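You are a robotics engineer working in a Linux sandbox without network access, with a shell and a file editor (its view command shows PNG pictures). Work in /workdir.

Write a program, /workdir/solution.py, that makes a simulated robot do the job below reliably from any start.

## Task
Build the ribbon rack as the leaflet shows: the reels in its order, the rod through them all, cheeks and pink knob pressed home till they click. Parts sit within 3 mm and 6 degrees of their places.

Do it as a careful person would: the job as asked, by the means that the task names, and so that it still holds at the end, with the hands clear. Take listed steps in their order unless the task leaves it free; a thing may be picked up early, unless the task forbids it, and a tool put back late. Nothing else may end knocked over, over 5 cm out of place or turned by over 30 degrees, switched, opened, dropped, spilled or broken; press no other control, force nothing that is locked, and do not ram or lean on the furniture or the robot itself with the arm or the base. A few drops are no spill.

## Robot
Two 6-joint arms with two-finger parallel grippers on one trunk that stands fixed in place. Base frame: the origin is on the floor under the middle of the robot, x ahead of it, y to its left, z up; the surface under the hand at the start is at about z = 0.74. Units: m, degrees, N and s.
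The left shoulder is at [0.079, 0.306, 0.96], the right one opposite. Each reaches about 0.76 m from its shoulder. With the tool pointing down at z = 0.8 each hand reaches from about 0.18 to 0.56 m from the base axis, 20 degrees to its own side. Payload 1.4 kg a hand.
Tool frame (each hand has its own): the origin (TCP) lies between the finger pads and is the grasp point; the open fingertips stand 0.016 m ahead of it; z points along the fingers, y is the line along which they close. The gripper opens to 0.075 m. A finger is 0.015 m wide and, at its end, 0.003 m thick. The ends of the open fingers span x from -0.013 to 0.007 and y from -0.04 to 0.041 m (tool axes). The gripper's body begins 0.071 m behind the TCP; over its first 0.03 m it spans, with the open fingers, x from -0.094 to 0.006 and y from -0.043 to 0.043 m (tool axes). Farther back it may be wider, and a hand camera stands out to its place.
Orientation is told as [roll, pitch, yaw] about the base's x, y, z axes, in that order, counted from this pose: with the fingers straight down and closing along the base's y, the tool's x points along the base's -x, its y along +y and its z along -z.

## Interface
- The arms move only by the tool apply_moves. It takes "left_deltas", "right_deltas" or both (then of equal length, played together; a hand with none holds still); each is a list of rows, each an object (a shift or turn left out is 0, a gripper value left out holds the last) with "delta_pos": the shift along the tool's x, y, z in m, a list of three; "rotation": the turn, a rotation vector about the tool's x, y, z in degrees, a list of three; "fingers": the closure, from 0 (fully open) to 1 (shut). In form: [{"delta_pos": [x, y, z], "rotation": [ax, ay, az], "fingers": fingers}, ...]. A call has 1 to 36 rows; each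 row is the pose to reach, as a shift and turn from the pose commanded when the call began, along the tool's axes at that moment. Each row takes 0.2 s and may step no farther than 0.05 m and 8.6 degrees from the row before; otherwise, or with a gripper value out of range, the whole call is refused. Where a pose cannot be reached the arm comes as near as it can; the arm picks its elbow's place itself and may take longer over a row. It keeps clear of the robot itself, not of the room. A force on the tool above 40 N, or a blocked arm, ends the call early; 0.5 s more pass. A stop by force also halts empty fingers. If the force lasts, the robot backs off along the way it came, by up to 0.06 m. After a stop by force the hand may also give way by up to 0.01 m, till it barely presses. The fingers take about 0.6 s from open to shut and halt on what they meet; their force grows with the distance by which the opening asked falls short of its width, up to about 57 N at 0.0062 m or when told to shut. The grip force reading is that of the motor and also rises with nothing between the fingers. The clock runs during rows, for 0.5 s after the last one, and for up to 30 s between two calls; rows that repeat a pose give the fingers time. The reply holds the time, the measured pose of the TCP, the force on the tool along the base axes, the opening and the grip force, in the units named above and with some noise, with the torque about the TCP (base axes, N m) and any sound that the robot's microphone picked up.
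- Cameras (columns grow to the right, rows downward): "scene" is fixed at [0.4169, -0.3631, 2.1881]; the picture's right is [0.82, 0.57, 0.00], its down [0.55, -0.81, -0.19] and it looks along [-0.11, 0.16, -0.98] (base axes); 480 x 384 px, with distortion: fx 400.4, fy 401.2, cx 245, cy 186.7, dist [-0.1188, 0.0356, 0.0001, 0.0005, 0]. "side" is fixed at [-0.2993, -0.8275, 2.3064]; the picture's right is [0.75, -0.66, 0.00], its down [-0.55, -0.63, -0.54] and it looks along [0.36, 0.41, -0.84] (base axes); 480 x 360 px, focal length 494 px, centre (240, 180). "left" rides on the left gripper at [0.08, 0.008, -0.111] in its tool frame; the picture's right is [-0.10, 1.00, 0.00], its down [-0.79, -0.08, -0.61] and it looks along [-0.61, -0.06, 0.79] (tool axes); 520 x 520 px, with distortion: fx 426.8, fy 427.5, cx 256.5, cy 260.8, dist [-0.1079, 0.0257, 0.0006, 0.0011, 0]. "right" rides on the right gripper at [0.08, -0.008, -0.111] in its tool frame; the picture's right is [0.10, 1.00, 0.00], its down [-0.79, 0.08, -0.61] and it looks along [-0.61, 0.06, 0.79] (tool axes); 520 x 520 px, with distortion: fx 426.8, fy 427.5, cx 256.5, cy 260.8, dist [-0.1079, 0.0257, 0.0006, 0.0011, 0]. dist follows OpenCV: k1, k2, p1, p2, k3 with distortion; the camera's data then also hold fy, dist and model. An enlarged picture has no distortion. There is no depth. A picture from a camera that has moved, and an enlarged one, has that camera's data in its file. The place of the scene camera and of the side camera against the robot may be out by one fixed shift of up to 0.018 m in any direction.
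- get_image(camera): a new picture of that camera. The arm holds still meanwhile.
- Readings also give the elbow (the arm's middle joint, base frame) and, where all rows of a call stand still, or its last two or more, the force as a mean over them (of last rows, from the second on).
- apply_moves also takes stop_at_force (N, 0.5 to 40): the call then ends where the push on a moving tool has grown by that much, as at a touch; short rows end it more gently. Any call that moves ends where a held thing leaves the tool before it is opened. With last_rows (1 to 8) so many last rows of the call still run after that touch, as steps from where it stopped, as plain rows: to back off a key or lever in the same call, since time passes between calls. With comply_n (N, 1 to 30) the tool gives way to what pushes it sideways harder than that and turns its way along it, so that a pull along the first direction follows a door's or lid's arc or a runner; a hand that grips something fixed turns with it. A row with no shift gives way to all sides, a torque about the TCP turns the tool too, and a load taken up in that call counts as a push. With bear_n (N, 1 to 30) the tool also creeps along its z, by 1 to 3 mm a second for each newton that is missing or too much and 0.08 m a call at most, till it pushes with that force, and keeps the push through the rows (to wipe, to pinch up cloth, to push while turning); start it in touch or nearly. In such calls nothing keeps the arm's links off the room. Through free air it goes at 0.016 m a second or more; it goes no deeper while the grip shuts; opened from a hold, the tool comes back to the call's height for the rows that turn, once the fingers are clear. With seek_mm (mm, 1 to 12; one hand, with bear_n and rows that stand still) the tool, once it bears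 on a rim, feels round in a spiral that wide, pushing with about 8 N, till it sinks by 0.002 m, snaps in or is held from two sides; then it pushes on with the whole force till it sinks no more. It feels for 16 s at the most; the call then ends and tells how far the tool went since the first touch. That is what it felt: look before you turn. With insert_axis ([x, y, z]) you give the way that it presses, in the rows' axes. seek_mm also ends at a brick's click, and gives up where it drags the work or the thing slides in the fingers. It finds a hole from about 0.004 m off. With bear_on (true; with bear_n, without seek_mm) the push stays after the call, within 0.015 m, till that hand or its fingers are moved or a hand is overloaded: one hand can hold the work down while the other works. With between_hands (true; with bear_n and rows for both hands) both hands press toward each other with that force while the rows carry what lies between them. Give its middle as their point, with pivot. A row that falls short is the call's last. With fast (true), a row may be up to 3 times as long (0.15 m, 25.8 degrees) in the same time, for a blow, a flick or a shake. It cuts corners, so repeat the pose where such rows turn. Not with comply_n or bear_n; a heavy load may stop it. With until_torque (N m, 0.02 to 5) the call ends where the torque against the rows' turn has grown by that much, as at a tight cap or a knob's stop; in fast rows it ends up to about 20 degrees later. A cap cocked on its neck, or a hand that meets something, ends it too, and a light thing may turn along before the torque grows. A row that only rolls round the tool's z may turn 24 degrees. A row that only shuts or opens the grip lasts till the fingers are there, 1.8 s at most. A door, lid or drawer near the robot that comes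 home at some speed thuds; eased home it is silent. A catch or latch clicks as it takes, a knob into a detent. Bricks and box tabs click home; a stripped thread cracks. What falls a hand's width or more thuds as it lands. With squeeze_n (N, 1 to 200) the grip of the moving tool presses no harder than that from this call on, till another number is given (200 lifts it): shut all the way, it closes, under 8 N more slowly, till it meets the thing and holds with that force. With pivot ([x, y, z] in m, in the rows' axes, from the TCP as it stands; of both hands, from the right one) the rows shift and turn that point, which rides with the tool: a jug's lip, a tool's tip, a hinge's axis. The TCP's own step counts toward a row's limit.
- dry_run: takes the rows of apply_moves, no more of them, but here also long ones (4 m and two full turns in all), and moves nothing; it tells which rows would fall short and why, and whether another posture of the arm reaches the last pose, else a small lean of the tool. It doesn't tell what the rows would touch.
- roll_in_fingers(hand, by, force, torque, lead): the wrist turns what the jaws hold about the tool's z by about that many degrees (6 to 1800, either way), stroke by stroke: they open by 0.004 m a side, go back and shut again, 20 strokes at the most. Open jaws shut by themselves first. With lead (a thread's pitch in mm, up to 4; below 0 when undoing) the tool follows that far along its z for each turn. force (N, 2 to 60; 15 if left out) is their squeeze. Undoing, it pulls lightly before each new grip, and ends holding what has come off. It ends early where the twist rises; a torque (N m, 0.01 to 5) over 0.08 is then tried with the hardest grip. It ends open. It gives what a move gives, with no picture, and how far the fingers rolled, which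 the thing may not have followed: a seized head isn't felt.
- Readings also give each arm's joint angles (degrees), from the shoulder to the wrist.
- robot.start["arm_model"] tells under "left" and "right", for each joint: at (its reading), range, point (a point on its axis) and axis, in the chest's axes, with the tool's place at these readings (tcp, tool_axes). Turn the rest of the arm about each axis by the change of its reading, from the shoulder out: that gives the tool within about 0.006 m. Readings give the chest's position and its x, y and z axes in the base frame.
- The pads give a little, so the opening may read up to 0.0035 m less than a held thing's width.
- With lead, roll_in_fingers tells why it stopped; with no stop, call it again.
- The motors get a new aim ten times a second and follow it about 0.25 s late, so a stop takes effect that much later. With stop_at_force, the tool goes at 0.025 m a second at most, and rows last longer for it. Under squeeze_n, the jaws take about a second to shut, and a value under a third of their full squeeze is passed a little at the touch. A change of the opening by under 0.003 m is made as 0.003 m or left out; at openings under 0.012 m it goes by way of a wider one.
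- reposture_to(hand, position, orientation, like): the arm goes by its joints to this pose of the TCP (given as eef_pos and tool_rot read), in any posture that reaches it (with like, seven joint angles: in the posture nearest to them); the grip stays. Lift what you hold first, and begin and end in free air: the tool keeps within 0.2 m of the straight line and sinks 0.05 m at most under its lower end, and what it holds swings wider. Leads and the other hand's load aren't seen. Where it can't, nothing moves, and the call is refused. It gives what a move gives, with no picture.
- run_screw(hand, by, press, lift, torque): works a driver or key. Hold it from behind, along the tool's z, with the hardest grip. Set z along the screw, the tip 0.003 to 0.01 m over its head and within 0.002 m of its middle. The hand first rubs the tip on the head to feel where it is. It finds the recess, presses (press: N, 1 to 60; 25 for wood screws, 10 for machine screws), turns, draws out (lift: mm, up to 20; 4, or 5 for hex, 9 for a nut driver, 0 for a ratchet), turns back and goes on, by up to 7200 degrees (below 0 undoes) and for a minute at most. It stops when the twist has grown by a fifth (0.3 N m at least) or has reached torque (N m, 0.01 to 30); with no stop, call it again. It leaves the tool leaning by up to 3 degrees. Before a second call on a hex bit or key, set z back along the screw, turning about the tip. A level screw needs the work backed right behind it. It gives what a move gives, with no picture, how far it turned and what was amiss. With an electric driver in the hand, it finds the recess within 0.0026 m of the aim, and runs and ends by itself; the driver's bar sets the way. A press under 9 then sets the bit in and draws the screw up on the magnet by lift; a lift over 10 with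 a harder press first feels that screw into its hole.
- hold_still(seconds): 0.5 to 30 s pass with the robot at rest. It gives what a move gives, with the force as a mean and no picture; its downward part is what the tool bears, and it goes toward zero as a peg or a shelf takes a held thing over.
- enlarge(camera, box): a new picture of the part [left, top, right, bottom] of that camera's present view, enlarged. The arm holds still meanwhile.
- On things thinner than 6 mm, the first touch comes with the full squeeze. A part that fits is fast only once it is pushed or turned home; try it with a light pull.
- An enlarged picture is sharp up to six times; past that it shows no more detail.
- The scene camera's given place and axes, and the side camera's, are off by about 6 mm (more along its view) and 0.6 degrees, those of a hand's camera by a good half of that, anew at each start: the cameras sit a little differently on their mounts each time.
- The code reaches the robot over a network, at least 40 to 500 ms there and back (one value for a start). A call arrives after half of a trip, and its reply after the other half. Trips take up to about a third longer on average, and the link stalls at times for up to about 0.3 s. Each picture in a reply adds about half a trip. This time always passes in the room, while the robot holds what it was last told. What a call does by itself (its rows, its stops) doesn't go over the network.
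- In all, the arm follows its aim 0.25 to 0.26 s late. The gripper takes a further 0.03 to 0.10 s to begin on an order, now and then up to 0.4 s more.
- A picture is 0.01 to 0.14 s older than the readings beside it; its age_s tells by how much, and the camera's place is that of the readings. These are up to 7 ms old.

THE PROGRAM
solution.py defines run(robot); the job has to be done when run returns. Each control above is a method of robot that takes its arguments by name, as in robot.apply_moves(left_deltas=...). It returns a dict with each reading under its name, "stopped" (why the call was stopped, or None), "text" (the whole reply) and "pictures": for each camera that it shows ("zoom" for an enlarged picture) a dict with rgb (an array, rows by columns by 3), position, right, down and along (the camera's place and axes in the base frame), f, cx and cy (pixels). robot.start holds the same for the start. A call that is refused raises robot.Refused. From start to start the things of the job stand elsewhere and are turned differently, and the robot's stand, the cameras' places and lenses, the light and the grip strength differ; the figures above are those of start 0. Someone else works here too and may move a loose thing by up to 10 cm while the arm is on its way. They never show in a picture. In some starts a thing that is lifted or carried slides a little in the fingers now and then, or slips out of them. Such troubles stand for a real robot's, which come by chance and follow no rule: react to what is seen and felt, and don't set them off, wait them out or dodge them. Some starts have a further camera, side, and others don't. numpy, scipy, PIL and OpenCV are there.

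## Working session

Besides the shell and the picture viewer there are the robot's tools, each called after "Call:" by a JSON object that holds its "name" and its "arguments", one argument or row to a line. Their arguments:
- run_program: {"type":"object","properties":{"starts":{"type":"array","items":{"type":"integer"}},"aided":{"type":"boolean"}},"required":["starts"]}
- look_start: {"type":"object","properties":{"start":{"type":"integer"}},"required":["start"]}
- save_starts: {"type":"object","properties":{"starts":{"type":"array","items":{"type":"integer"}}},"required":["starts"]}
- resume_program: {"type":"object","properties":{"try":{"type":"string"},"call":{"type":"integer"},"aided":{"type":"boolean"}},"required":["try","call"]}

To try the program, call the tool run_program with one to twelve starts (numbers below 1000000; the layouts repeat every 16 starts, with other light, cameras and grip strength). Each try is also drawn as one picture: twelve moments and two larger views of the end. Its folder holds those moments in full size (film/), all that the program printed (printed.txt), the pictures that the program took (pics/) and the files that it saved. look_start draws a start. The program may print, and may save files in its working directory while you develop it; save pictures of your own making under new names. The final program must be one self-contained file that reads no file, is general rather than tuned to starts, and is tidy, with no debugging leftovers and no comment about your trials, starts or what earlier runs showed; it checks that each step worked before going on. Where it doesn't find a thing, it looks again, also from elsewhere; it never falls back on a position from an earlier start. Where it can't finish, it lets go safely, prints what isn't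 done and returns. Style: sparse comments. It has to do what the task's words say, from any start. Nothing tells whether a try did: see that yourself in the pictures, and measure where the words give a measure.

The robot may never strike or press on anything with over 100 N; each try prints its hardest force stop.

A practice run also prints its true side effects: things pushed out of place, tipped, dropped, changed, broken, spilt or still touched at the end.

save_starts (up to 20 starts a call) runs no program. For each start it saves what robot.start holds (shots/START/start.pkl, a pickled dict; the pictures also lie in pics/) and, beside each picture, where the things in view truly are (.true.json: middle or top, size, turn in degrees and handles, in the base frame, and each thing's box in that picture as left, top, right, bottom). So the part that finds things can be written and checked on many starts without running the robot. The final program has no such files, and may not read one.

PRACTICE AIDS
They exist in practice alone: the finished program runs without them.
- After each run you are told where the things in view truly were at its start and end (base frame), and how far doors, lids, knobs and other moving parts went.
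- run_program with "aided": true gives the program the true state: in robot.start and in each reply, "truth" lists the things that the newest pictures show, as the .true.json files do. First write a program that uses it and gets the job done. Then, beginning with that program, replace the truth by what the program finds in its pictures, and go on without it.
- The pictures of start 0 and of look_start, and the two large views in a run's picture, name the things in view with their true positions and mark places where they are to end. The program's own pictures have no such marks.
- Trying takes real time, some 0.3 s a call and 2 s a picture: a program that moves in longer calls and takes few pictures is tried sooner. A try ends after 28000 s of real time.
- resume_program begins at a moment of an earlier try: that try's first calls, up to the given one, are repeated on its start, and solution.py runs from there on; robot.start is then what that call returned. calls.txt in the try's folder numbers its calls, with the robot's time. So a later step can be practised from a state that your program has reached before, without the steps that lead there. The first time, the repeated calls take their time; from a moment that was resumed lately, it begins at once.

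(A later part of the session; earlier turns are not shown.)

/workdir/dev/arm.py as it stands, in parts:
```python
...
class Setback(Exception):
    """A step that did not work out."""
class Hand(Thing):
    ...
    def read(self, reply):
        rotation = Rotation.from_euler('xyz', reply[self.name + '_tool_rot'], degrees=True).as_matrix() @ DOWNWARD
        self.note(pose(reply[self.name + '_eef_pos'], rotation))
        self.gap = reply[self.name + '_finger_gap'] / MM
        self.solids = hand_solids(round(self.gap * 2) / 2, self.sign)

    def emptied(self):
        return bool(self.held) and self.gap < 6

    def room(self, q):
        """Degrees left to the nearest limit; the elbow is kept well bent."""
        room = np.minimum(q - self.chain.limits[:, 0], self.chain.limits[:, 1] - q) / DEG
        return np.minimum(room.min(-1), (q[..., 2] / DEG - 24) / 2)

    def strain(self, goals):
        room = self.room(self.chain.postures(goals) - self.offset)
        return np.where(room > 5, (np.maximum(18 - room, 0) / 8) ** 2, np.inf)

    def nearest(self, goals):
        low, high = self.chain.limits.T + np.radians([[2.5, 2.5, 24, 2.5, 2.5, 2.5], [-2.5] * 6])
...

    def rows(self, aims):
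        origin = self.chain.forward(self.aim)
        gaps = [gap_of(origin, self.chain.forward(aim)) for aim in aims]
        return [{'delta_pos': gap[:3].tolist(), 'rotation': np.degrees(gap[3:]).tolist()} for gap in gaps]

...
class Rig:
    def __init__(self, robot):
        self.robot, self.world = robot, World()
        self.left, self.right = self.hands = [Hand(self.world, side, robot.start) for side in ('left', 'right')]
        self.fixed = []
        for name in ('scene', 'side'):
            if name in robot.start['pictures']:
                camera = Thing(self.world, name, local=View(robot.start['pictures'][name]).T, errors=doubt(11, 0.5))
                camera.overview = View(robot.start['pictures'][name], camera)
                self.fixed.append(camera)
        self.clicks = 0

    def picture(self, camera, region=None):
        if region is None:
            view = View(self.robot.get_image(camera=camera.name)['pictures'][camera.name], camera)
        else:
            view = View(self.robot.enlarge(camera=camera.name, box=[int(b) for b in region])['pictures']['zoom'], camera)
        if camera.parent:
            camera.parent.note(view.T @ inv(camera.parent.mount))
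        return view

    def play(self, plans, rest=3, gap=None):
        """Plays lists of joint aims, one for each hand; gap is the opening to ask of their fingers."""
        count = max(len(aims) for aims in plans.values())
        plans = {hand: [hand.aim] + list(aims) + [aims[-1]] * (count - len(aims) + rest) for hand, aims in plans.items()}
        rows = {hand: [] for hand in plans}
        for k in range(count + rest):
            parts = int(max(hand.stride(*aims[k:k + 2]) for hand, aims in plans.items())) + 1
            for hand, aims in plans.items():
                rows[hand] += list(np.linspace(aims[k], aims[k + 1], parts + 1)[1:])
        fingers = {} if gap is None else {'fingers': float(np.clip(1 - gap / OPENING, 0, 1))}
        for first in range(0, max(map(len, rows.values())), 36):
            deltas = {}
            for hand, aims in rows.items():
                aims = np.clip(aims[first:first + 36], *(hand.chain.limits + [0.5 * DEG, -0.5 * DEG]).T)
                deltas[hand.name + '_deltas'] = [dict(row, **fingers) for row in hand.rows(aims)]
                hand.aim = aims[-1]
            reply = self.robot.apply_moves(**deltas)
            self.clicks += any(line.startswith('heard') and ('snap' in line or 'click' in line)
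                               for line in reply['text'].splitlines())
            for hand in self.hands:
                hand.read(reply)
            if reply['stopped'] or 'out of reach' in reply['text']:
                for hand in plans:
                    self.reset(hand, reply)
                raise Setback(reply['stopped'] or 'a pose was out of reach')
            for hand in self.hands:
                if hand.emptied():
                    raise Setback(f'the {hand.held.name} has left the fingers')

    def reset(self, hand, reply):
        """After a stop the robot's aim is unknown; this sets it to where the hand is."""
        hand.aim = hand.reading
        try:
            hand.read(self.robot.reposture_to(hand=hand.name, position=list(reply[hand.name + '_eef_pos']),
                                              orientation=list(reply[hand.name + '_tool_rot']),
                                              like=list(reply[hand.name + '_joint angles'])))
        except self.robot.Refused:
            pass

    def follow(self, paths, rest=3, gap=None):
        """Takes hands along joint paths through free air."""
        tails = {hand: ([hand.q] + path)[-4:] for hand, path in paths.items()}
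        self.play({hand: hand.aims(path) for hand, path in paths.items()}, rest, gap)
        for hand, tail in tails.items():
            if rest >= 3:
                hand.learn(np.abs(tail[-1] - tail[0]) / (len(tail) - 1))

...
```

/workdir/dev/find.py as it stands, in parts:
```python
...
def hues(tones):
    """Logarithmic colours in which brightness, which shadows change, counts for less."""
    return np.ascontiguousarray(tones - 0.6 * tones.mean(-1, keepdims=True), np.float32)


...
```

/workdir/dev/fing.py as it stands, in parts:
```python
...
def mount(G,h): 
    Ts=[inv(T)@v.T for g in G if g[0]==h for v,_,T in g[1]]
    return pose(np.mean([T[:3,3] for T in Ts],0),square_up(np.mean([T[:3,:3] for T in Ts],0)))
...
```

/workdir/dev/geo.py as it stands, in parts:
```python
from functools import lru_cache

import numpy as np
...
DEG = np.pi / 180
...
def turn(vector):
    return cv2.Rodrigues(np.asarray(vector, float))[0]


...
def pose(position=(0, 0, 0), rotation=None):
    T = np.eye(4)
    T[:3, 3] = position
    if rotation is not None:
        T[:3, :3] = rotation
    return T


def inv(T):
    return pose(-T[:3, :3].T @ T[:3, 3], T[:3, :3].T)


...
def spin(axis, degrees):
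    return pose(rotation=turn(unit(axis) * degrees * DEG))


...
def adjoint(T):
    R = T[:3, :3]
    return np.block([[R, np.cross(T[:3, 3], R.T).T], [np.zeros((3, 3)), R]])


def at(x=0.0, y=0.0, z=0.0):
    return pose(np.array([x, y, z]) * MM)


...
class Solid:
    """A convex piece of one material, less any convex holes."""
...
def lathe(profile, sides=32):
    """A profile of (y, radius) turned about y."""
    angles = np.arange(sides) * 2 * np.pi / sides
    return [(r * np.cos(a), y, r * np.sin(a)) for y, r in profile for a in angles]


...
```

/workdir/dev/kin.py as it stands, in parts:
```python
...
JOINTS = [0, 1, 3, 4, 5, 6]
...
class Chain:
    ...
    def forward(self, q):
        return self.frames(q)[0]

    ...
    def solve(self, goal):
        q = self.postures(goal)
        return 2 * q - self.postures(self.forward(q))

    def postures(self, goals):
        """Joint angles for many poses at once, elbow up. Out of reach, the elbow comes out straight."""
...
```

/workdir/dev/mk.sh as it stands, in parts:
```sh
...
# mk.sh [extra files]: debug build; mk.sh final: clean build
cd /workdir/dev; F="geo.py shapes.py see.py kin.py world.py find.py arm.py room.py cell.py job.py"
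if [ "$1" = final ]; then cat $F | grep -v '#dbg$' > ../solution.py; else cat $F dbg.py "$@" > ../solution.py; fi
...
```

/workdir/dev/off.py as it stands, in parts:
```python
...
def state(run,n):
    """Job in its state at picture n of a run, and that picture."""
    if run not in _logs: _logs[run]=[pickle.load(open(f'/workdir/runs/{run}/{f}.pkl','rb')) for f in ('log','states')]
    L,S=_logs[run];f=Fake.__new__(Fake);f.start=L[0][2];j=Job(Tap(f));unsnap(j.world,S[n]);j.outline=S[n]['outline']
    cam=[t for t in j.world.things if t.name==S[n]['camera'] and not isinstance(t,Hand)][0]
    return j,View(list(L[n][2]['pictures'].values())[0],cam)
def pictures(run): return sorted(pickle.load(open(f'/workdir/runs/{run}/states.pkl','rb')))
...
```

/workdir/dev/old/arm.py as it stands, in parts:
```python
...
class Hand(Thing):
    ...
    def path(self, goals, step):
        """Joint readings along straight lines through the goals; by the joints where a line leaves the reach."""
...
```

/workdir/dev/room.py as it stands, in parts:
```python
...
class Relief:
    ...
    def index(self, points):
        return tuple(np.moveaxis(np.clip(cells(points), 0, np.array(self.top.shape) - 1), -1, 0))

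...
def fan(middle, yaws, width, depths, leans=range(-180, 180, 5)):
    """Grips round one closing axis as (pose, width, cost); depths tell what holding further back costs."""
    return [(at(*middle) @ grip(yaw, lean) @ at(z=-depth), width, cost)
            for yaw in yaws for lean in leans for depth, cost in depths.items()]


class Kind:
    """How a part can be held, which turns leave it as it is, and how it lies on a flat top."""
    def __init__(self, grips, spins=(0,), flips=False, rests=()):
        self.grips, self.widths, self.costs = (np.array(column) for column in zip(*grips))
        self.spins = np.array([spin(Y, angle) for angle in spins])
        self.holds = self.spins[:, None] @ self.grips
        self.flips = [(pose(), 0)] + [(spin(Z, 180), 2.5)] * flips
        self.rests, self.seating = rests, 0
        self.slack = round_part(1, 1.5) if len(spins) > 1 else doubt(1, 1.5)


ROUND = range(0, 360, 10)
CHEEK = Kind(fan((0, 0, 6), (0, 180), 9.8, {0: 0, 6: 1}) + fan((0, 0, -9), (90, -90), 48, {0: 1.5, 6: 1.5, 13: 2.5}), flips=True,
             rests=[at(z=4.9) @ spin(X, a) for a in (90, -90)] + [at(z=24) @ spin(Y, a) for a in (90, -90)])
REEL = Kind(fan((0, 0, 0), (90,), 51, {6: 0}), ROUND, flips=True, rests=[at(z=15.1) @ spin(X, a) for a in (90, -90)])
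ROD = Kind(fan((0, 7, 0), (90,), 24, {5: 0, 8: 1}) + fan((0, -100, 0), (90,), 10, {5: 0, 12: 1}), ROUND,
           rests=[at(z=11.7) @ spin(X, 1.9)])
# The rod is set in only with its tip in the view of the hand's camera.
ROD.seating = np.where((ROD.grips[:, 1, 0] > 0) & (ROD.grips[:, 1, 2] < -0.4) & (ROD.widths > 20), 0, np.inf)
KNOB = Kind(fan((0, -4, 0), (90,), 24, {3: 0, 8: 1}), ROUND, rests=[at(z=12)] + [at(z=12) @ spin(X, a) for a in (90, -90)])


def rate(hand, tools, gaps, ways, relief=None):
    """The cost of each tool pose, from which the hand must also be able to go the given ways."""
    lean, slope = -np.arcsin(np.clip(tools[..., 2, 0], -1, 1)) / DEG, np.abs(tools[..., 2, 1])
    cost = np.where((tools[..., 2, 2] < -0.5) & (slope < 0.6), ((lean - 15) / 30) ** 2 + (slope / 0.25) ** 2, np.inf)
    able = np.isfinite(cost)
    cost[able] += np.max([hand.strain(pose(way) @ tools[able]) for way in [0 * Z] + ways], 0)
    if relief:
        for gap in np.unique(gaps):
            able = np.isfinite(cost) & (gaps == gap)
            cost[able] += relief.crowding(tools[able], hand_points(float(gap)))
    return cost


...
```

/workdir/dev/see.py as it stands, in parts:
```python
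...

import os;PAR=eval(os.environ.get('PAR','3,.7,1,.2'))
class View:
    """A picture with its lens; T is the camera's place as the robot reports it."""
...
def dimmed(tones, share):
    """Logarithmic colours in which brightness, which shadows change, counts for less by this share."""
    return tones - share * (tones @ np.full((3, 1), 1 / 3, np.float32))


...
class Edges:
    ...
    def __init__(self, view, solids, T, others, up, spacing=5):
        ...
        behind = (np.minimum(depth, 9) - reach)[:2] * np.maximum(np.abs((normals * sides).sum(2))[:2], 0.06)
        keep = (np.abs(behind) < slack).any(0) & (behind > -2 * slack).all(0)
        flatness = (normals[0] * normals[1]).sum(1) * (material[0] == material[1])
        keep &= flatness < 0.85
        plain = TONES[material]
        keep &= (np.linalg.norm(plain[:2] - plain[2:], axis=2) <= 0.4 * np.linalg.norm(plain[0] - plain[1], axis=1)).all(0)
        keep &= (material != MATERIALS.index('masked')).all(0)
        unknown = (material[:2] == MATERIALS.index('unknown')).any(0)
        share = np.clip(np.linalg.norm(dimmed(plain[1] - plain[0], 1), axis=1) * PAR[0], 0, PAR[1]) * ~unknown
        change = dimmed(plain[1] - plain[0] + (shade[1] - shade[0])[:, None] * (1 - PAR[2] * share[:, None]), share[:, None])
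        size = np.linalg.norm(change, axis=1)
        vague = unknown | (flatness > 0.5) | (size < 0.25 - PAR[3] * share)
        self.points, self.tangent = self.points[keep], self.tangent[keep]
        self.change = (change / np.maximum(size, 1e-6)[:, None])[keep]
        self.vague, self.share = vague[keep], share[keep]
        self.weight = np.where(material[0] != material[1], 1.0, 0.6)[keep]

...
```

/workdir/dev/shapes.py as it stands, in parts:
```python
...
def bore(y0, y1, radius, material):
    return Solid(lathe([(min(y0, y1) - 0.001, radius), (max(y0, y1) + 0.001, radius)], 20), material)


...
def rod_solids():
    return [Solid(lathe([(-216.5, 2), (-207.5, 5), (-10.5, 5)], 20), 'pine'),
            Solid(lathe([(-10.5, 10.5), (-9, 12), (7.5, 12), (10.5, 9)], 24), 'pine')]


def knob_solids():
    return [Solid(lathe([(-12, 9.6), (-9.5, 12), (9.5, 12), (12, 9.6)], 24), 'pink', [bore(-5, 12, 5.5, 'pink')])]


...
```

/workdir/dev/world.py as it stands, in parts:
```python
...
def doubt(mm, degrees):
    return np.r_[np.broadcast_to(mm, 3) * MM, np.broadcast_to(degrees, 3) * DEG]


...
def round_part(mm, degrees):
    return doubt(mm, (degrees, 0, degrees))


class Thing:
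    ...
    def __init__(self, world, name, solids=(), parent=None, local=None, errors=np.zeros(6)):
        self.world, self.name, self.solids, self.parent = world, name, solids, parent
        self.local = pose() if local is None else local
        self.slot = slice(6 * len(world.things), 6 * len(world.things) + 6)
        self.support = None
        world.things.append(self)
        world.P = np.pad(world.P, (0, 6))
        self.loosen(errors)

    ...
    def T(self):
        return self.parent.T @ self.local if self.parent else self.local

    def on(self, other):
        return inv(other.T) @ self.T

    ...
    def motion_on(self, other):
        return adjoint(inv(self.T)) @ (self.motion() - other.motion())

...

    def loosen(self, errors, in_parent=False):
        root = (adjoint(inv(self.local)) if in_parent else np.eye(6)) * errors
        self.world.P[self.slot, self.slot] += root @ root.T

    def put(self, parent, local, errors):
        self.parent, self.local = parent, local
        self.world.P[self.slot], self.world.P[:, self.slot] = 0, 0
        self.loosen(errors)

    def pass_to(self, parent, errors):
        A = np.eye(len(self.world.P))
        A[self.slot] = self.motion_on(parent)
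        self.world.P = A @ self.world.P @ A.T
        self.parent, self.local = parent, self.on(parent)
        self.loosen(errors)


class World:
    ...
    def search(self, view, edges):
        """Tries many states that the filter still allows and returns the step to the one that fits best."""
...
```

View /tmp/knob.png

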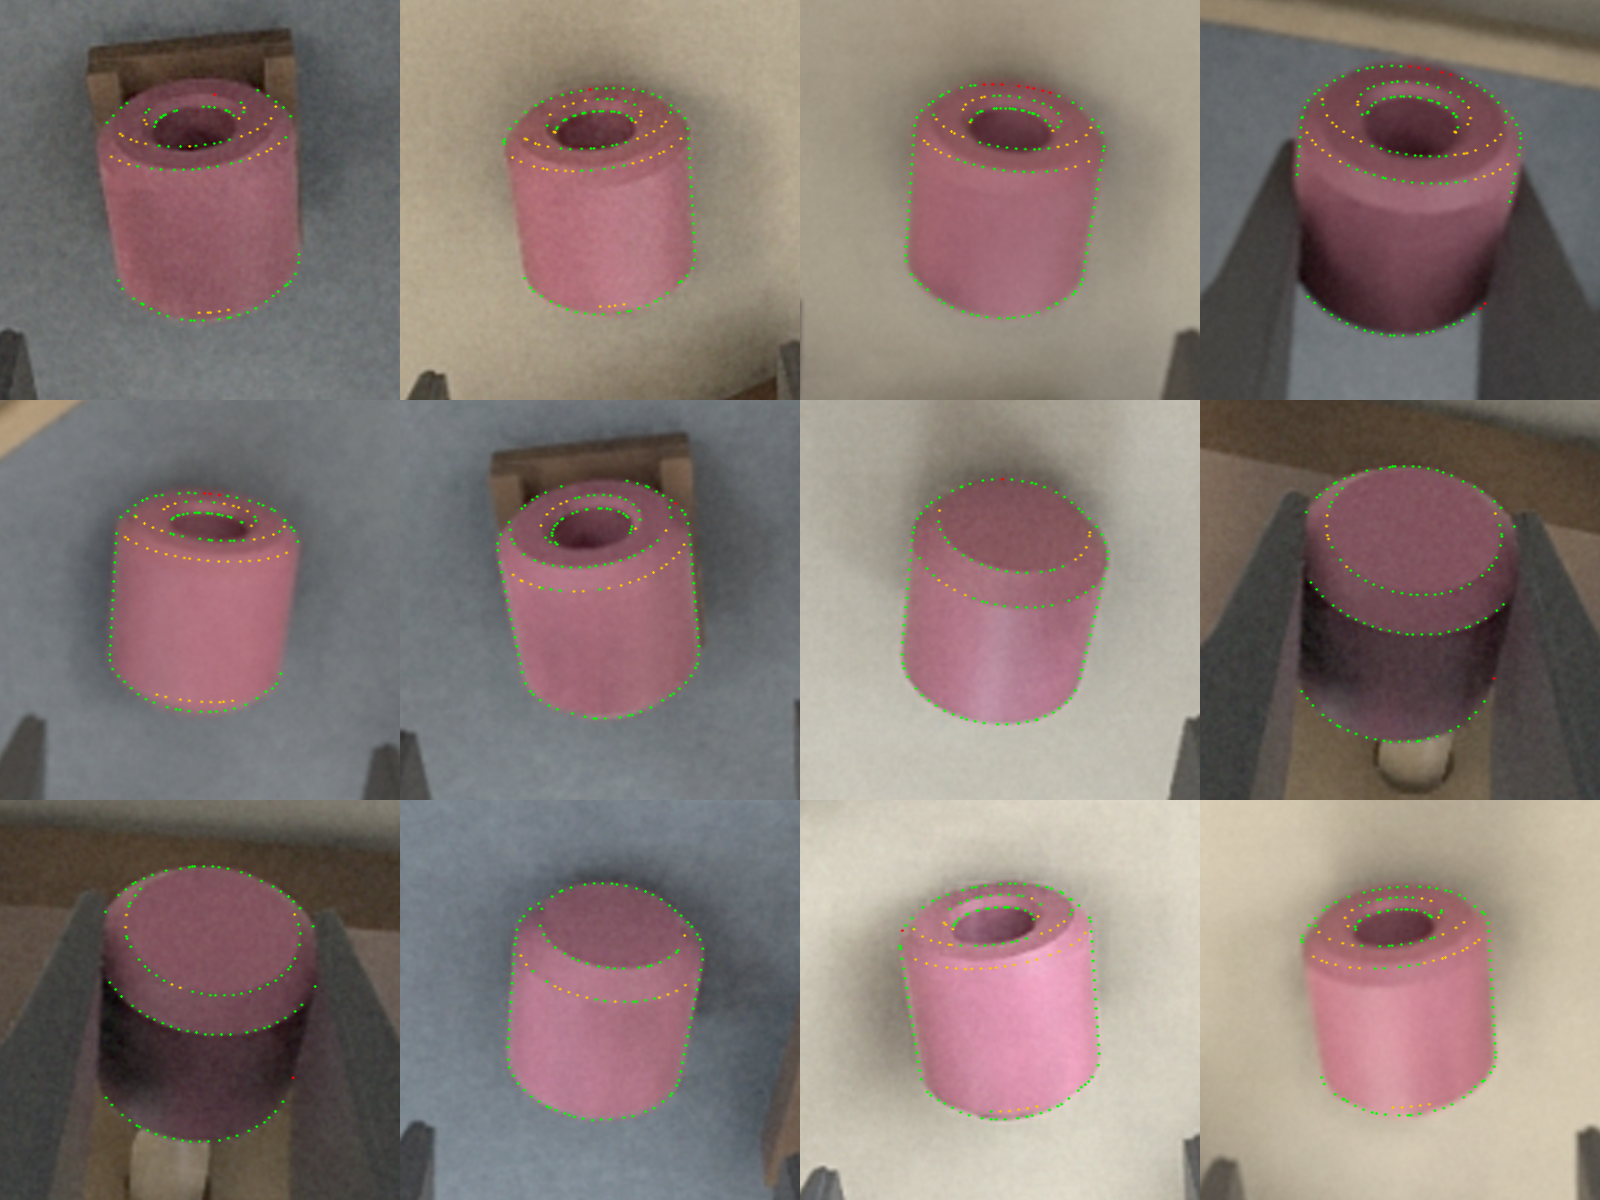

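```bash
cd /workdir/dev; cat > /tmp/b.py <<'E'
import os,sys
os.environ['NOOV']='1';sys.path.insert(0,'/workdir/dev')
import off;off._out=open('/dev/null','w')
from off import *
L=pickle.load(open('/workdir/runs/019_start4/log.pkl','rb'))
j,v=state('019_start4',pictures('019_start4')[0]);h=j.left
print(h.chain.limits.T/DEG)
aim=h.chain.forward(np.radians(L[0][2]['left_joint angles'])[JOINTS])
for n,(name,k,r) in enumerate(L[:49]):
    if name=='apply_moves' and 'left_deltas' in k:
        rows=k['left_deltas'];T=[aim@pose(w['delta_pos'],turn(np.radians(w['rotation']))) for w in rows];aim=T[-1]
        if n>38: print(n,len(rows),rows[0].get('fingers'),'aim0',h.chain.solve(T[0])/DEG,'aim',h.chain.solve(aim)/DEG,'q',np.array(r['left_joint angles']))
print(L[46][2]['text'][:900])
E
python3 /tmp/b.py
```

```text
[[-148.  -88.    2.  -88.    2. -118.]
 [ 173.  118.  175.   88.  178.  118.]]
39 2 None aim0 [ 51.3  57.8  66.9  47.3 106.9  47.6] aim [ 51.3  57.8  66.9  47.3 106.9  47.6] q [ 50.7  55.    0.   65.2  48.5 106.3  46.5]
41 7 None aim0 [ 51.3  58.7  67.4  47.8 106.7  47.6] aim [ 51.3  61.3  68.8  49.2 106.2  47.6] q [ 50.8  55.    0.   65.5  48.5 106.3  46.5]
42 7 None aim0 [ 51.2  62.   68.3  50.1 105.7  47.6] aim [ 50.8  64.2  66.6  52.8 104.3  47.5] q [ 50.5  56.2   0.   63.3  50.7 106.2  46.4]
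43 7 None aim0 [ 51.   63.5  68.1  51.2 105.1  47.6] aim [ 51.8  61.3  72.6  46.5 107.3  47.8] q [ 51.1  54.    0.   67.8  46.4 107.1  46.4]
44 3 None aim0 [ 51.5  58.7  71.   46.4 107.2  47.3] aim [ 51.   53.5  67.7  46.2 107.   46.4] q [ 50.7  53.9   0.   67.4  46.5 106.7  46.4]
45 3 None aim0 [ 50.9  53.6  67.5  46.3 106.9  46.4] aim [ 50.7  53.8  67.   46.5 106.6  46.3] q [ 50.5  54.    0.   66.1  47.2 105.9  46.4]
46 3 0.6586666666666666 aim0 [ 50.7  53.8  67.   46.5 106.6  46.3] aim [ 50.7  53.8  67.   46.5 106.6  46.3] q [ 50.5  54.1   0.   66.1  47.2 106.   46.5]
48 3 None aim0 [ 50.7  53.7  67.   46.4 106.6  46.4] aim [ 50.8  53.5  66.9  46.4 106.6  46.4] q [ 50.6  54.1   0.   66.1  47.2 105.9  46.5]
time_s: 97.8
left_eef_pos: [0.389, -0.0757, 0.8001]
left_tool_rot: [1.6, -20.2, -2.6]
left_contact_force: [-1.3, 0.5, -0.2]
left_mean force: [-0.67, 0.85, -0.62]
left_ft_torque: [-0.01, -0.02, -0.01]
left_finger_gap: 0.0255
left_finger_force: 0.0
left_joint angles: [50.5, 54.1, 0.0, 66.1, 47.2, 106.0, 46.5]
left_elbow: [0.209, 0.119, 1.1151]
left hand out of reach, approached as far as the arm can: row 1 (row 1: the arm can't take that pose from this posture; short by 0.0 m and 3.0 degrees)
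right_eef_pos: [0.2556, -0.2807, 0.9825]
right_tool_rot: [-1.0, -40.3, 57.5]
right_contact_force: [0.4, 0.3, -0.8]
right_mean force: [0.05, -0.18, 0.31]
right_ft_torque: [0.05, 0.0, -0.04]
right_finger_gap: 0.0751
right_finger_force: 0.0
right_joint angles: [-15.1, -30.0, 0.0, 129.1, 65.5, 52.3, -66.9]
right_elbow: [-0.0479, -0.2711, 1.1889]
left joints allow a turn about the tool's z of: [170.0, -70.
```

```bash
cd /workdir; for s in 8 11 0; do echo == $s; grep -E 'hover|fed|~left: base' runs/019_start$s/out.txt | head -40 | sed 's/~left.*moved/base moved/;s/ \+/ /g' | grep -B1 -A0 -E 'fed' | grep -v '^--' | paste - - | cut -c1-130 | head -9; done; grep -E '^\[(9[0-6]|8[6-9])\]' runs/019_start0/out.txt | grep -v '~' | cut -c1-140
```

```text
== 8
[25] base moved [ 1.7 0.1 -0.1 0.2 0. 0.5] 0.3s	[25] fed [-2.1 -0.3 2.4 0.9 -1.3 -0.4]
[48] base moved [ 0.1 -1.4 -1.3 -0.1 0.2 -0.2] 0.4s	[48] fed [ 0.8 0.2 11.8 -0. -0.5 0.2]
[55] base moved [ 0.1 -0. -1.8 0. 0.1 0. ] 0.4s	[55] fed [-4. 0.2 12.7 -0.2 0.7 -0.5]
[62] base moved [ 0.4 -0.1 -1.8 -0. 0.1 0.1] 0.3s	[62] fed [-2.7 0.1 10.8 -0.1 0. -0.1]
[69] base moved [-0.3 -0.7 -0.8 -0.1 0.1 -0.2] 0.3s	[69] fed [ 1. -0.1 0.7 -0. -4.5 0.6]
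[89] hover [-0.2 1.8 -1.8 0.3 0.4 0.2]	[91] fed [ 1.6 0.5 2.2 0.2 -0.5 -0.2]
[107] hover [ 0.5 -1.6 -2.7 -0.2 0.1 -0. ]	[109] fed [0.3 0.8 0.2 0.3 0.1 0.2]
[125] hover [ 0.9 -0.4 1.1 -0.1 0.3 -0.2]	[127] fed [ 0.2 1.3 0.4 -0.6 -0.1 -0. ]
[143] hover [-0.5 0.2 0.3 -0.4 0.3 0.3]	[145] fed [ 0.1 -0.2 0.7 -0.2 -0.1 0. ]
== 11
[26] base moved [-0. -1. -0.7 0.1 0. 0. ] 0.3s	[26] fed [ 0.4 0.4 1.7 -0. -2.8 0. ]
[49] base moved [-0.1 -1. -1.7 -0.1 0.1 -0. ] 0.3s	[49] fed [-2.4 0.3 12.2 -0.3 0.4 -0.2]
[56] base moved [ 0.8 0.4 -1.4 0. 0.1 0.2] 0.3s	[56] fed [-3.8 0.3 12.1 -0.8 1. -0.3]
[63] base moved [ 0.9 -1. -1.5 -0.1 0. -0.3] 0.3s	[63] fed [ 7.3 0.4 12.4 -0.3 -1.8 0.7]
[70] base moved [ 1.2 -0.6 -1.7 0.1 0. -0.4] 0.3s	[70] fed [-2.3 0.2 12.3 -0.3 0.5 0.4]
[77] base moved [-0.6 -0.8 -2. 0. 0.2 -0.3] 0.3s	[77] fed [ 2.9 0.2 12.3 -0.3 -1. 0.5]
[84] base moved [ 0. -0.5 -0.5 -0. -0. -0.2] 0.3s	[84] fed [ 0.4 0. 1.5 -0. -0.1 0.4]
[103] hover [-0.5 -0.4 -0.3 -0.8 0.4 0.2]	[105] fed [ 1.1 1. 5.3 -0. -0.4 -0.1]
[121] hover [-1.4 1.7 0.4 0.1 0.4 0.2]	[123] fed [0.4 1.1 1.3 0.5 0. 0.1]
== 0
[23] hover [ 0.9 -3.7 -1.9 -1.7 -0.6 -0.2]	[25] fed [-0.1 1.4 1.5 0.9 -0.7 -0.3]
[50] base moved [ 0.7 -1.2 -1.6 0.3 0. -0. ] 0.3s	[50] fed [-2.3 0. 13. -0.7 0.2 -0.6]
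[58] base moved [ 0.6 -0.1 -1.3 0.1 0. 0.1] 0.4s	[58] fed [-4.2 -0. 12.6 -0.3 0.7 -0.7]
[66] base moved [-0.2 -0.3 -1.6 0.1 -0.1 0.1] 0.3s	[66] fed [-1.6 0. 13. -0.3 0.4 -0.5]
[74] base moved [-0.5 -0.5 -1.5 0.1 0. -0. ] 0.3s	[74] fed [-3.5 0.5 12.7 -0.5 0.6 -0.7]
[82] base moved [-0.2 0.3 -1.5 0.1 0. 0.1] 0.4s	[82] fed [-3.5 0.2 12.6 -0.2 0.9 -0.8]
[90] base moved [-0.4 0.4 -1.9 0.2 -0. 0.1] 0.4s	[90] fed [-1.4 0.1 12.7 -0.4 0.2 -0.5]
[87]   hover [-1.4 -0.5 -5.4  0.6  0.1 -0.1]
[90]   fed [-1.4  0.1 12.7 -0.4  0.2 -0.5]
[91]   ! ['heard: snap']
[92]      lag left [ -0.3 -12.2  -9.3  -2.3   0.4  -0.3] [ 0.  -0.2 -0.4  0.6  0.  -0. ]
[92] SETBACK the left cheek does not click into its slot
```

```bash
cd /workdir; cat > /tmp/b.py <<'E'
import pickle,glob,numpy as np,re
for f in sorted(glob.glob('/workdir/runs/0[01]*/log.pkl')):
    try: L=pickle.load(open(f,'rb'))
    except Exception as e: continue
    seen=set()
    for n,e in enumerate(L):
        r=e[-1]
        if not isinstance(r,dict) or 'text' not in r or e[0]=='dry_run': continue
        m=[l for l in r['text'].split('\n') if 'out of reach' in l]
        if r.get('stopped') or (m and f>'/workdir/runs/012'):
            s='right' if 'right_deltas' in e[1] and 'left_deltas' not in e[1] else 'left'
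            t=re.sub(r'\d+','',str(r.get('stopped') or m[0]))
            if (t,s) in seen and len(seen)>0 and n%3: continue
            seen.add((t,s));print(f[14:-8],n,s,np.round(r[s+'_eef_pos'],2),np.round(r[s+'_tool_rot']),str(r.get('stopped') or m[0][m[0].index('('):])[:110])
E
python3 /tmp/b.py | cut -c1-200 | tail -32
```

```text
012_start4 19 left [0.39 0.1  0.84] [  2. -17.  -3.] (row 19: the arm would meet the other arm; short by 0.01 m and 2.0 degrees)
012_start4 28 left [0.37 0.12 0.81] [  6. -11.  -4.] (row 1: the arm would meet the other arm; short by 0.009 m and 2.0 degrees)
015_start13 19 left [0.41 0.21 0.88] [ -2. -17.   5.] stopped in row 12 (left hand): the held thing left the tool; the commanded pose is now the measured one
017_start12 60 left [0.43 0.1  0.8 ] [  0. -19.  -7.] stopped in row 3 (left hand): it sank and bears again, or is held from two sides; the commanded pose is now th
018_start11 37 left [ 0.52 -0.07  0.81] [ -2. -33.   3.] stopped in row 5 (left hand): the arm was blocked; the commanded pose is now the measured one
019_start13 204 left [0.18 0.21 0.94] [ -2. -12. -33.] (row 16: the arm would meet the robot's body; short by 0.004 m and 1.0 degrees)
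019_start13 216 left [0.18 0.24 0.95] [ -2. -12. -23.] (row 15: the arm would meet the robot's body; short by 0.019 m and 4.0 degrees)
019_start4 46 left [ 0.39 -0.08  0.8 ] [  2. -20.  -3.] (row 1: the arm can't take that pose from this posture; short by 0.0 m and 3.0 degrees)
019_start4 81 right [ 0.21 -0.27  0.9 ] [-1.  3. 12.] (row 12: the arm would meet the robot's body; short by 0.006 m and 1.0 degrees)
019_start4 93 right [ 0.21 -0.27  0.9 ] [-0.  1. 13.] (row 13: the arm would meet the robot's body; short by 0.024 m and 4.0 degrees)
019_start4 105 right [ 0.21 -0.27  0.9 ] [-0.  1. 13.] (row 13: the arm would meet the robot's body; short by 0.022 m and 4.0 degrees)
```

```bash
cd /workdir/dev; python3 - <<'E'
def edit(f,*pairs):
    s=open(f).read()
    for a,b in pairs:
        assert s.count(a)==1,(f,a,s.count(a))
        s=s.replace(a,b)
    open(f,'w').write(s)
edit('see.py',("import os;PAR=eval(os.environ.get('PAR','3,.7,1,.2'))\n",""),
 ("np.clip(np.linalg.norm(dimmed(plain[1] - plain[0], 1), axis=1) * PAR[0], 0, PAR[1]) * ~unknown","np.minimum(3 * np.linalg.norm(dimmed(plain[1] - plain[0], 1), axis=1), 0.7) * ~unknown"),
 ("(shade[1] - shade[0])[:, None] * (1 - PAR[2] * share[:, None])","((shade[1] - shade[0]) * (1 - share))[:, None]"),
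 ("PAR[3] * share","0.2 * share"))
edit('shapes.py',
 ("""    return [Solid(lathe([(-216.5, 2), (-207.5, 5), (-10.5, 5)], 20), 'pine'),
            Solid(lathe([(-10.5, 10.5), (-9, 12), (7.5, 12), (10.5, 9)], 24), 'pine')]""",
  """    return [Solid(lathe([(-216.5, 2.7), (-207.5, 5), (-11, 5)], 20), 'pine'),
            Solid(lathe([(-11, 10.5), (-9.5, 12), (7.5, 12), (10.5, 9)], 24), 'pine')]"""),
 ("""    return [Solid(lathe([(-12, 9.6), (-9.5, 12), (9.5, 12), (12, 9.6)], 24), 'pink', [bore(-5, 12, 5.5, 'pink')])]""",
  """    holes = [bore(-5, 10.8, 5, 'pink'), Solid(lathe([(10.8, 5), (12.001, 6.2)], 20), 'pink')]
    return [Solid(lathe([(-12, 9.2), (-9.2, 12), (10, 12), (12, 10)], 24), 'pink', holes)]"""))
edit('world.py',
 ("""        self.support = None
        world.things.append(self)""","""        self.support, self.slack = None, errors
        world.things.append(self)"""),
 ("""    def loosen(self, errors, in_parent=False):
        root = (adjoint(inv(self.local)) if in_parent else np.eye(6)) * errors
""","""    def pivot(self):
        \"\"\"The frame on the parent in which errors are told.\"\"\"
        return self.local

    def loosen(self, errors):
        root = adjoint(inv(self.local) @ self.pivot()) * errors
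"""),
 ("""        self.parent, self.local = parent, local
        self.world.P[self.slot], self""","""        self.parent, self.local, self.slack = parent, local, errors
        self.world.P[self.slot], self"""),
 ("""
    def pass_to(self, parent, errors):
        A = np.eye(len(self.world.P))
        A[self.slot] = self.motion_on(parent)
        self.world.P = A @ self.world.P @ A.T
        self.parent, self.local = parent, self.on(parent)
        self.loosen(errors)
""",""))
edit('find.py',('''    """Logarithmic colours in which brightness, which shadows change, counts for less."""
    return np.ascontiguousarray(tones - 0.6 * tones.mean(-1, keepdims=True), np.float32)''','''    return np.ascontiguousarray(dimmed(tones, 0.6), np.float32)'''))
edit('arm.py',
 ("""        room = self.room(self.chain.postures(goals) - self.offset)
        return np.where(room > 5, (np.maximum(18 - room, 0) / 8) ** 2, np.inf)""",
  """        room = self.room(self.chain.postures(goals) - self.offset)
        lens = np.abs((goals @ self.mount[:, 3])[..., :2]) - np.abs(self.chain.pillar[:2])
        off_trunk = np.hypot(lens[..., 0], np.maximum(lens[..., 1], 0)) > 0.11
        return np.where((room > 5) & off_trunk, (np.maximum(18 - room, 0) / 8) ** 2, np.inf)"""),
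 ("""                self.fixed.append(camera)
        self.clicks = 0

    def picture(self, camera, region=None):
        if region is None:
            view = View(self.robot.get_image(camera=camera.name)['pictures'][camera.name], camera)
        else:
            view = View(self.robot.enlarge(camera=camera.name, box=[int(b) for b in region])['pictures']['zoom'], camera)
""","""                self.fixed.append(camera)

    def ask(self, control, **arguments):
        \"\"\"Calls the robot. A click tells that the held part has gone home.\"\"\"
        try:
            reply = getattr(self.robot, control)(**arguments)
        except self.robot.Refused as refusal:
            raise Setback(refusal) from None
        if re.search('^heard.*(snap|click)', reply['text'], re.MULTILINE):
            for hand in self.hands:
                if hand.held:
                    hand.held.fitted = True
        return reply

    def picture(self, camera, region=None):
        if region is None:
            view = View(self.ask('get_image', camera=camera.name)['pictures'][camera.name], camera)
        else:
            view = View(self.ask('enlarge', camera=camera.name, box=[int(b) for b in region])['pictures']['zoom'], camera)
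"""))
s=open('arm.py').read()
a=s.index("        for first in range(0, max(map(len");b=s.index("    def follow(self")
s=s[:a]+'''        for first in range(0, max(map(len, rows.values())), 36):
            self.send({hand: hand.within_limits(aims[first:first + 36]) for hand, aims in rows.items()}, fingers)

    def send(self, plans, fingers):
        reply = self.ask('apply_moves', **{hand.name + '_deltas': [dict(row, **fingers) for row in hand.rows(aims)]
                                           for hand, aims in plans.items()})
        for hand in self.hands:
            hand.read(reply)
        for hand, aims in plans.items():
            hand.aim = aims[-1]
        if reply['stopped'] or 'out of reach' in reply['text']:
            short = max(np.abs(hand.aim - hand.q).max() for hand in plans) > 2.5 * DEG
            for hand in plans:
                self.reset(hand, reply)
            if reply['stopped'] or short:
                raise Setback(reply['stopped'] or 'a pose was out of reach')
        for hand in self.hands:
            if hand.emptied():
                raise Setback(f'the {hand.held.name} has left the fingers')

    def reset(self, hand, reply):
        """After a stop the robot's aim is unknown; this sets it to where the hand is."""
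        hand.aim = hand.reading
        with suppress(Setback):
            hand.read(self.ask('reposture_to', hand=hand.name, position=list(reply[hand.name + '_eef_pos']),
                               orientation=list(reply[hand.name + '_tool_rot']), like=list(reply[hand.name + '_joint angles'])))

'''+s[b:]
s=s.replace('''    def rows(self, aims):''','''    def within_limits(self, aims):
        return np.clip(aims, *(self.chain.limits + [0.5 * DEG, -0.5 * DEG]).T)

    def rows(self, aims):''')
open('arm.py','w').write(s)
edit('geo.py',("from functools import lru_cache\n","import re\nfrom contextlib import suppress\nfrom functools import lru_cache\n"))
edit('room.py',
 ("""        self.slack = round_part(1, 1.5) if len(spins) > 1 else doubt(1, 1.5)
""",""),
 ("{0: 1.5, 6: 1.5, 13: 2.5}), flips=True,\n             rests=[at(z=4.9) @ spin(X, a) for a in (90, -90)] + [at(z=24) @ spin(Y, a) for a in (90, -90)])",
  "{0: 1.5, 6: 1.5, 13: 2.5, 17.5: 4}),\n             flips=True, rests=[at(z=43)] + [rest for a in (90, -90) for rest in (at(z=4.9) @ spin(X, a), at(z=24) @ spin(Y, a))])"),
 ("rests=[at(z=15.1) @ spin(X, a) for a in (90, -90)])","rests=[at(z=26)] + [at(z=15.1) @ spin(X, a) for a in (90, -90)])"),
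 ("""# The rod is set in only with its tip in the view of the hand's camera.
ROD.seating = np.where((ROD.grips[:, 1, 0] > 0) & (ROD.grips[:, 1, 2] < -0.4) & (ROD.widths > 20), 0, np.inf)
KNOB = Kind(fan((0, -4, 0), (90,), 24, {3: 0, 8: 1}), ROUND, rests=[at(z=12)] + [at(z=12) @ spin(X, a) for a in (90, -90)])
""","""KNOB = Kind(fan((0, -2, 0), (90,), 24, {3: 0, 8: 1}) + fan((0, 0, 0), (0, 180), 24, {6: 1, 13: 1.5}, range(-20, 50, 5)), ROUND,
            rests=[at(z=12)] + [at(z=12) @ spin(X, a) for a in (90, -90)])
# Rod and knob are set on with the fingers leaning toward the rack: the camera sees the way, and the wrist can push.
ROD.seating = np.where((ROD.grips[:, 1, 0] > 0) & (ROD.grips[:, 1, 2] < -0.4) & (ROD.widths > 20), 0, np.inf)
KNOB.seating = np.where((KNOB.grips[:, 1, 0] < 0) & (KNOB.grips[:, 1, 2] > 0.4), 0, np.inf)
"""),
 ("""def rate(hand, tools, gaps, ways, relief=None):
    \"\"\"The cost of each tool pose, from which the hand must also be able to go the given ways.\"\"\"
""","""def rate(hand, tools, ways, relief=None, gaps=()):
    \"\"\"The cost of each tool pose, from which the hand must be able to go the given ways, with its fingers at each of the gaps.\"\"\"
"""),
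 ("""    if relief:
        for gap in np.unique(gaps):
            able = np.isfinite(cost) & (gaps == gap)
""","""    for widths in gaps if relief else ():
        for gap in np.unique(widths):
            able = np.isfinite(cost) & (widths == gap)
"""))
E
grep -n "rate(" *.py | grep -v "^e[0-9]\|^t[0-9]"
```

```text
cell.py:45:                           at(0, (2 - k) * PITCH, 47.8)) for k, colour in enumerate(ORDER)]
cell.py:219:        cost = rate(hand, place @ part.kind.holds, opened(part.kind.widths), ways, relief)
cell.py:231:        cost = rate(hand, place @ turns @ inv(part.local), opened(np.full(len(turns), round(hand.gap))), ways, relief)
fing.py:52:        for i,(h,obs,E) in enumerate(G):
fing.py:68:                for k,c in enumerate(tree.query_ball_point(e.tangent,1e-9)):
fing.py:79:        for k,m in enumerate(names): FP[m]+=d[k]
fing.py:80:        for i,o in enumerate(G): o[2]=o[2]@nudge(d[n+6*i:n+6*i+6])
fr.py:9:        for i,(n,k,r) in enumerate(L[1:],1):
geo.py:91:        for i, (corners, around) in enumerate(zip(hull.simplices, hull.neighbors)):
geo.py:92:            for k, j in enumerate(around):
job.py:64:        costs = {hand: handles.costs + rate(hand, self.base.T @ handles.grips, opened(handles.widths), [LIFT], relief)
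job.py:65:                 + rate(hand, goal @ handles.grips, None, [LIFT]) for hand in self.hands}
par.py:50:        for i,(views,T) in enumerate(obs):
par.py:56:                for k,c in enumerate(tree.query_ball_point(e.tangent,1e-9)):
par.py:66:        for k,m in enumerate(names): PAR[m]+=d[k]
par.py:67:        for i,o in enumerate(obs): o[1]=o[1]@nudge(d[n+6*i:n+6*i+6])
par.py:69:    print('mad',np.median(np.abs(np.concatenate(rs))),' '.join(f'{m}={PAR[m]:.2f}({sd[k]:.2f})' for k,m in enumerate(names)))
room.py:99:def rate(hand, tools, ways, relief=None, gaps=()):
tools.py:11:    for k,i in enumerate(ims): W[h*(k//cols):h*(k//cols)+i.shape[0],w*(k%cols):w*(k%cols)+i.shape[1]]=i
```

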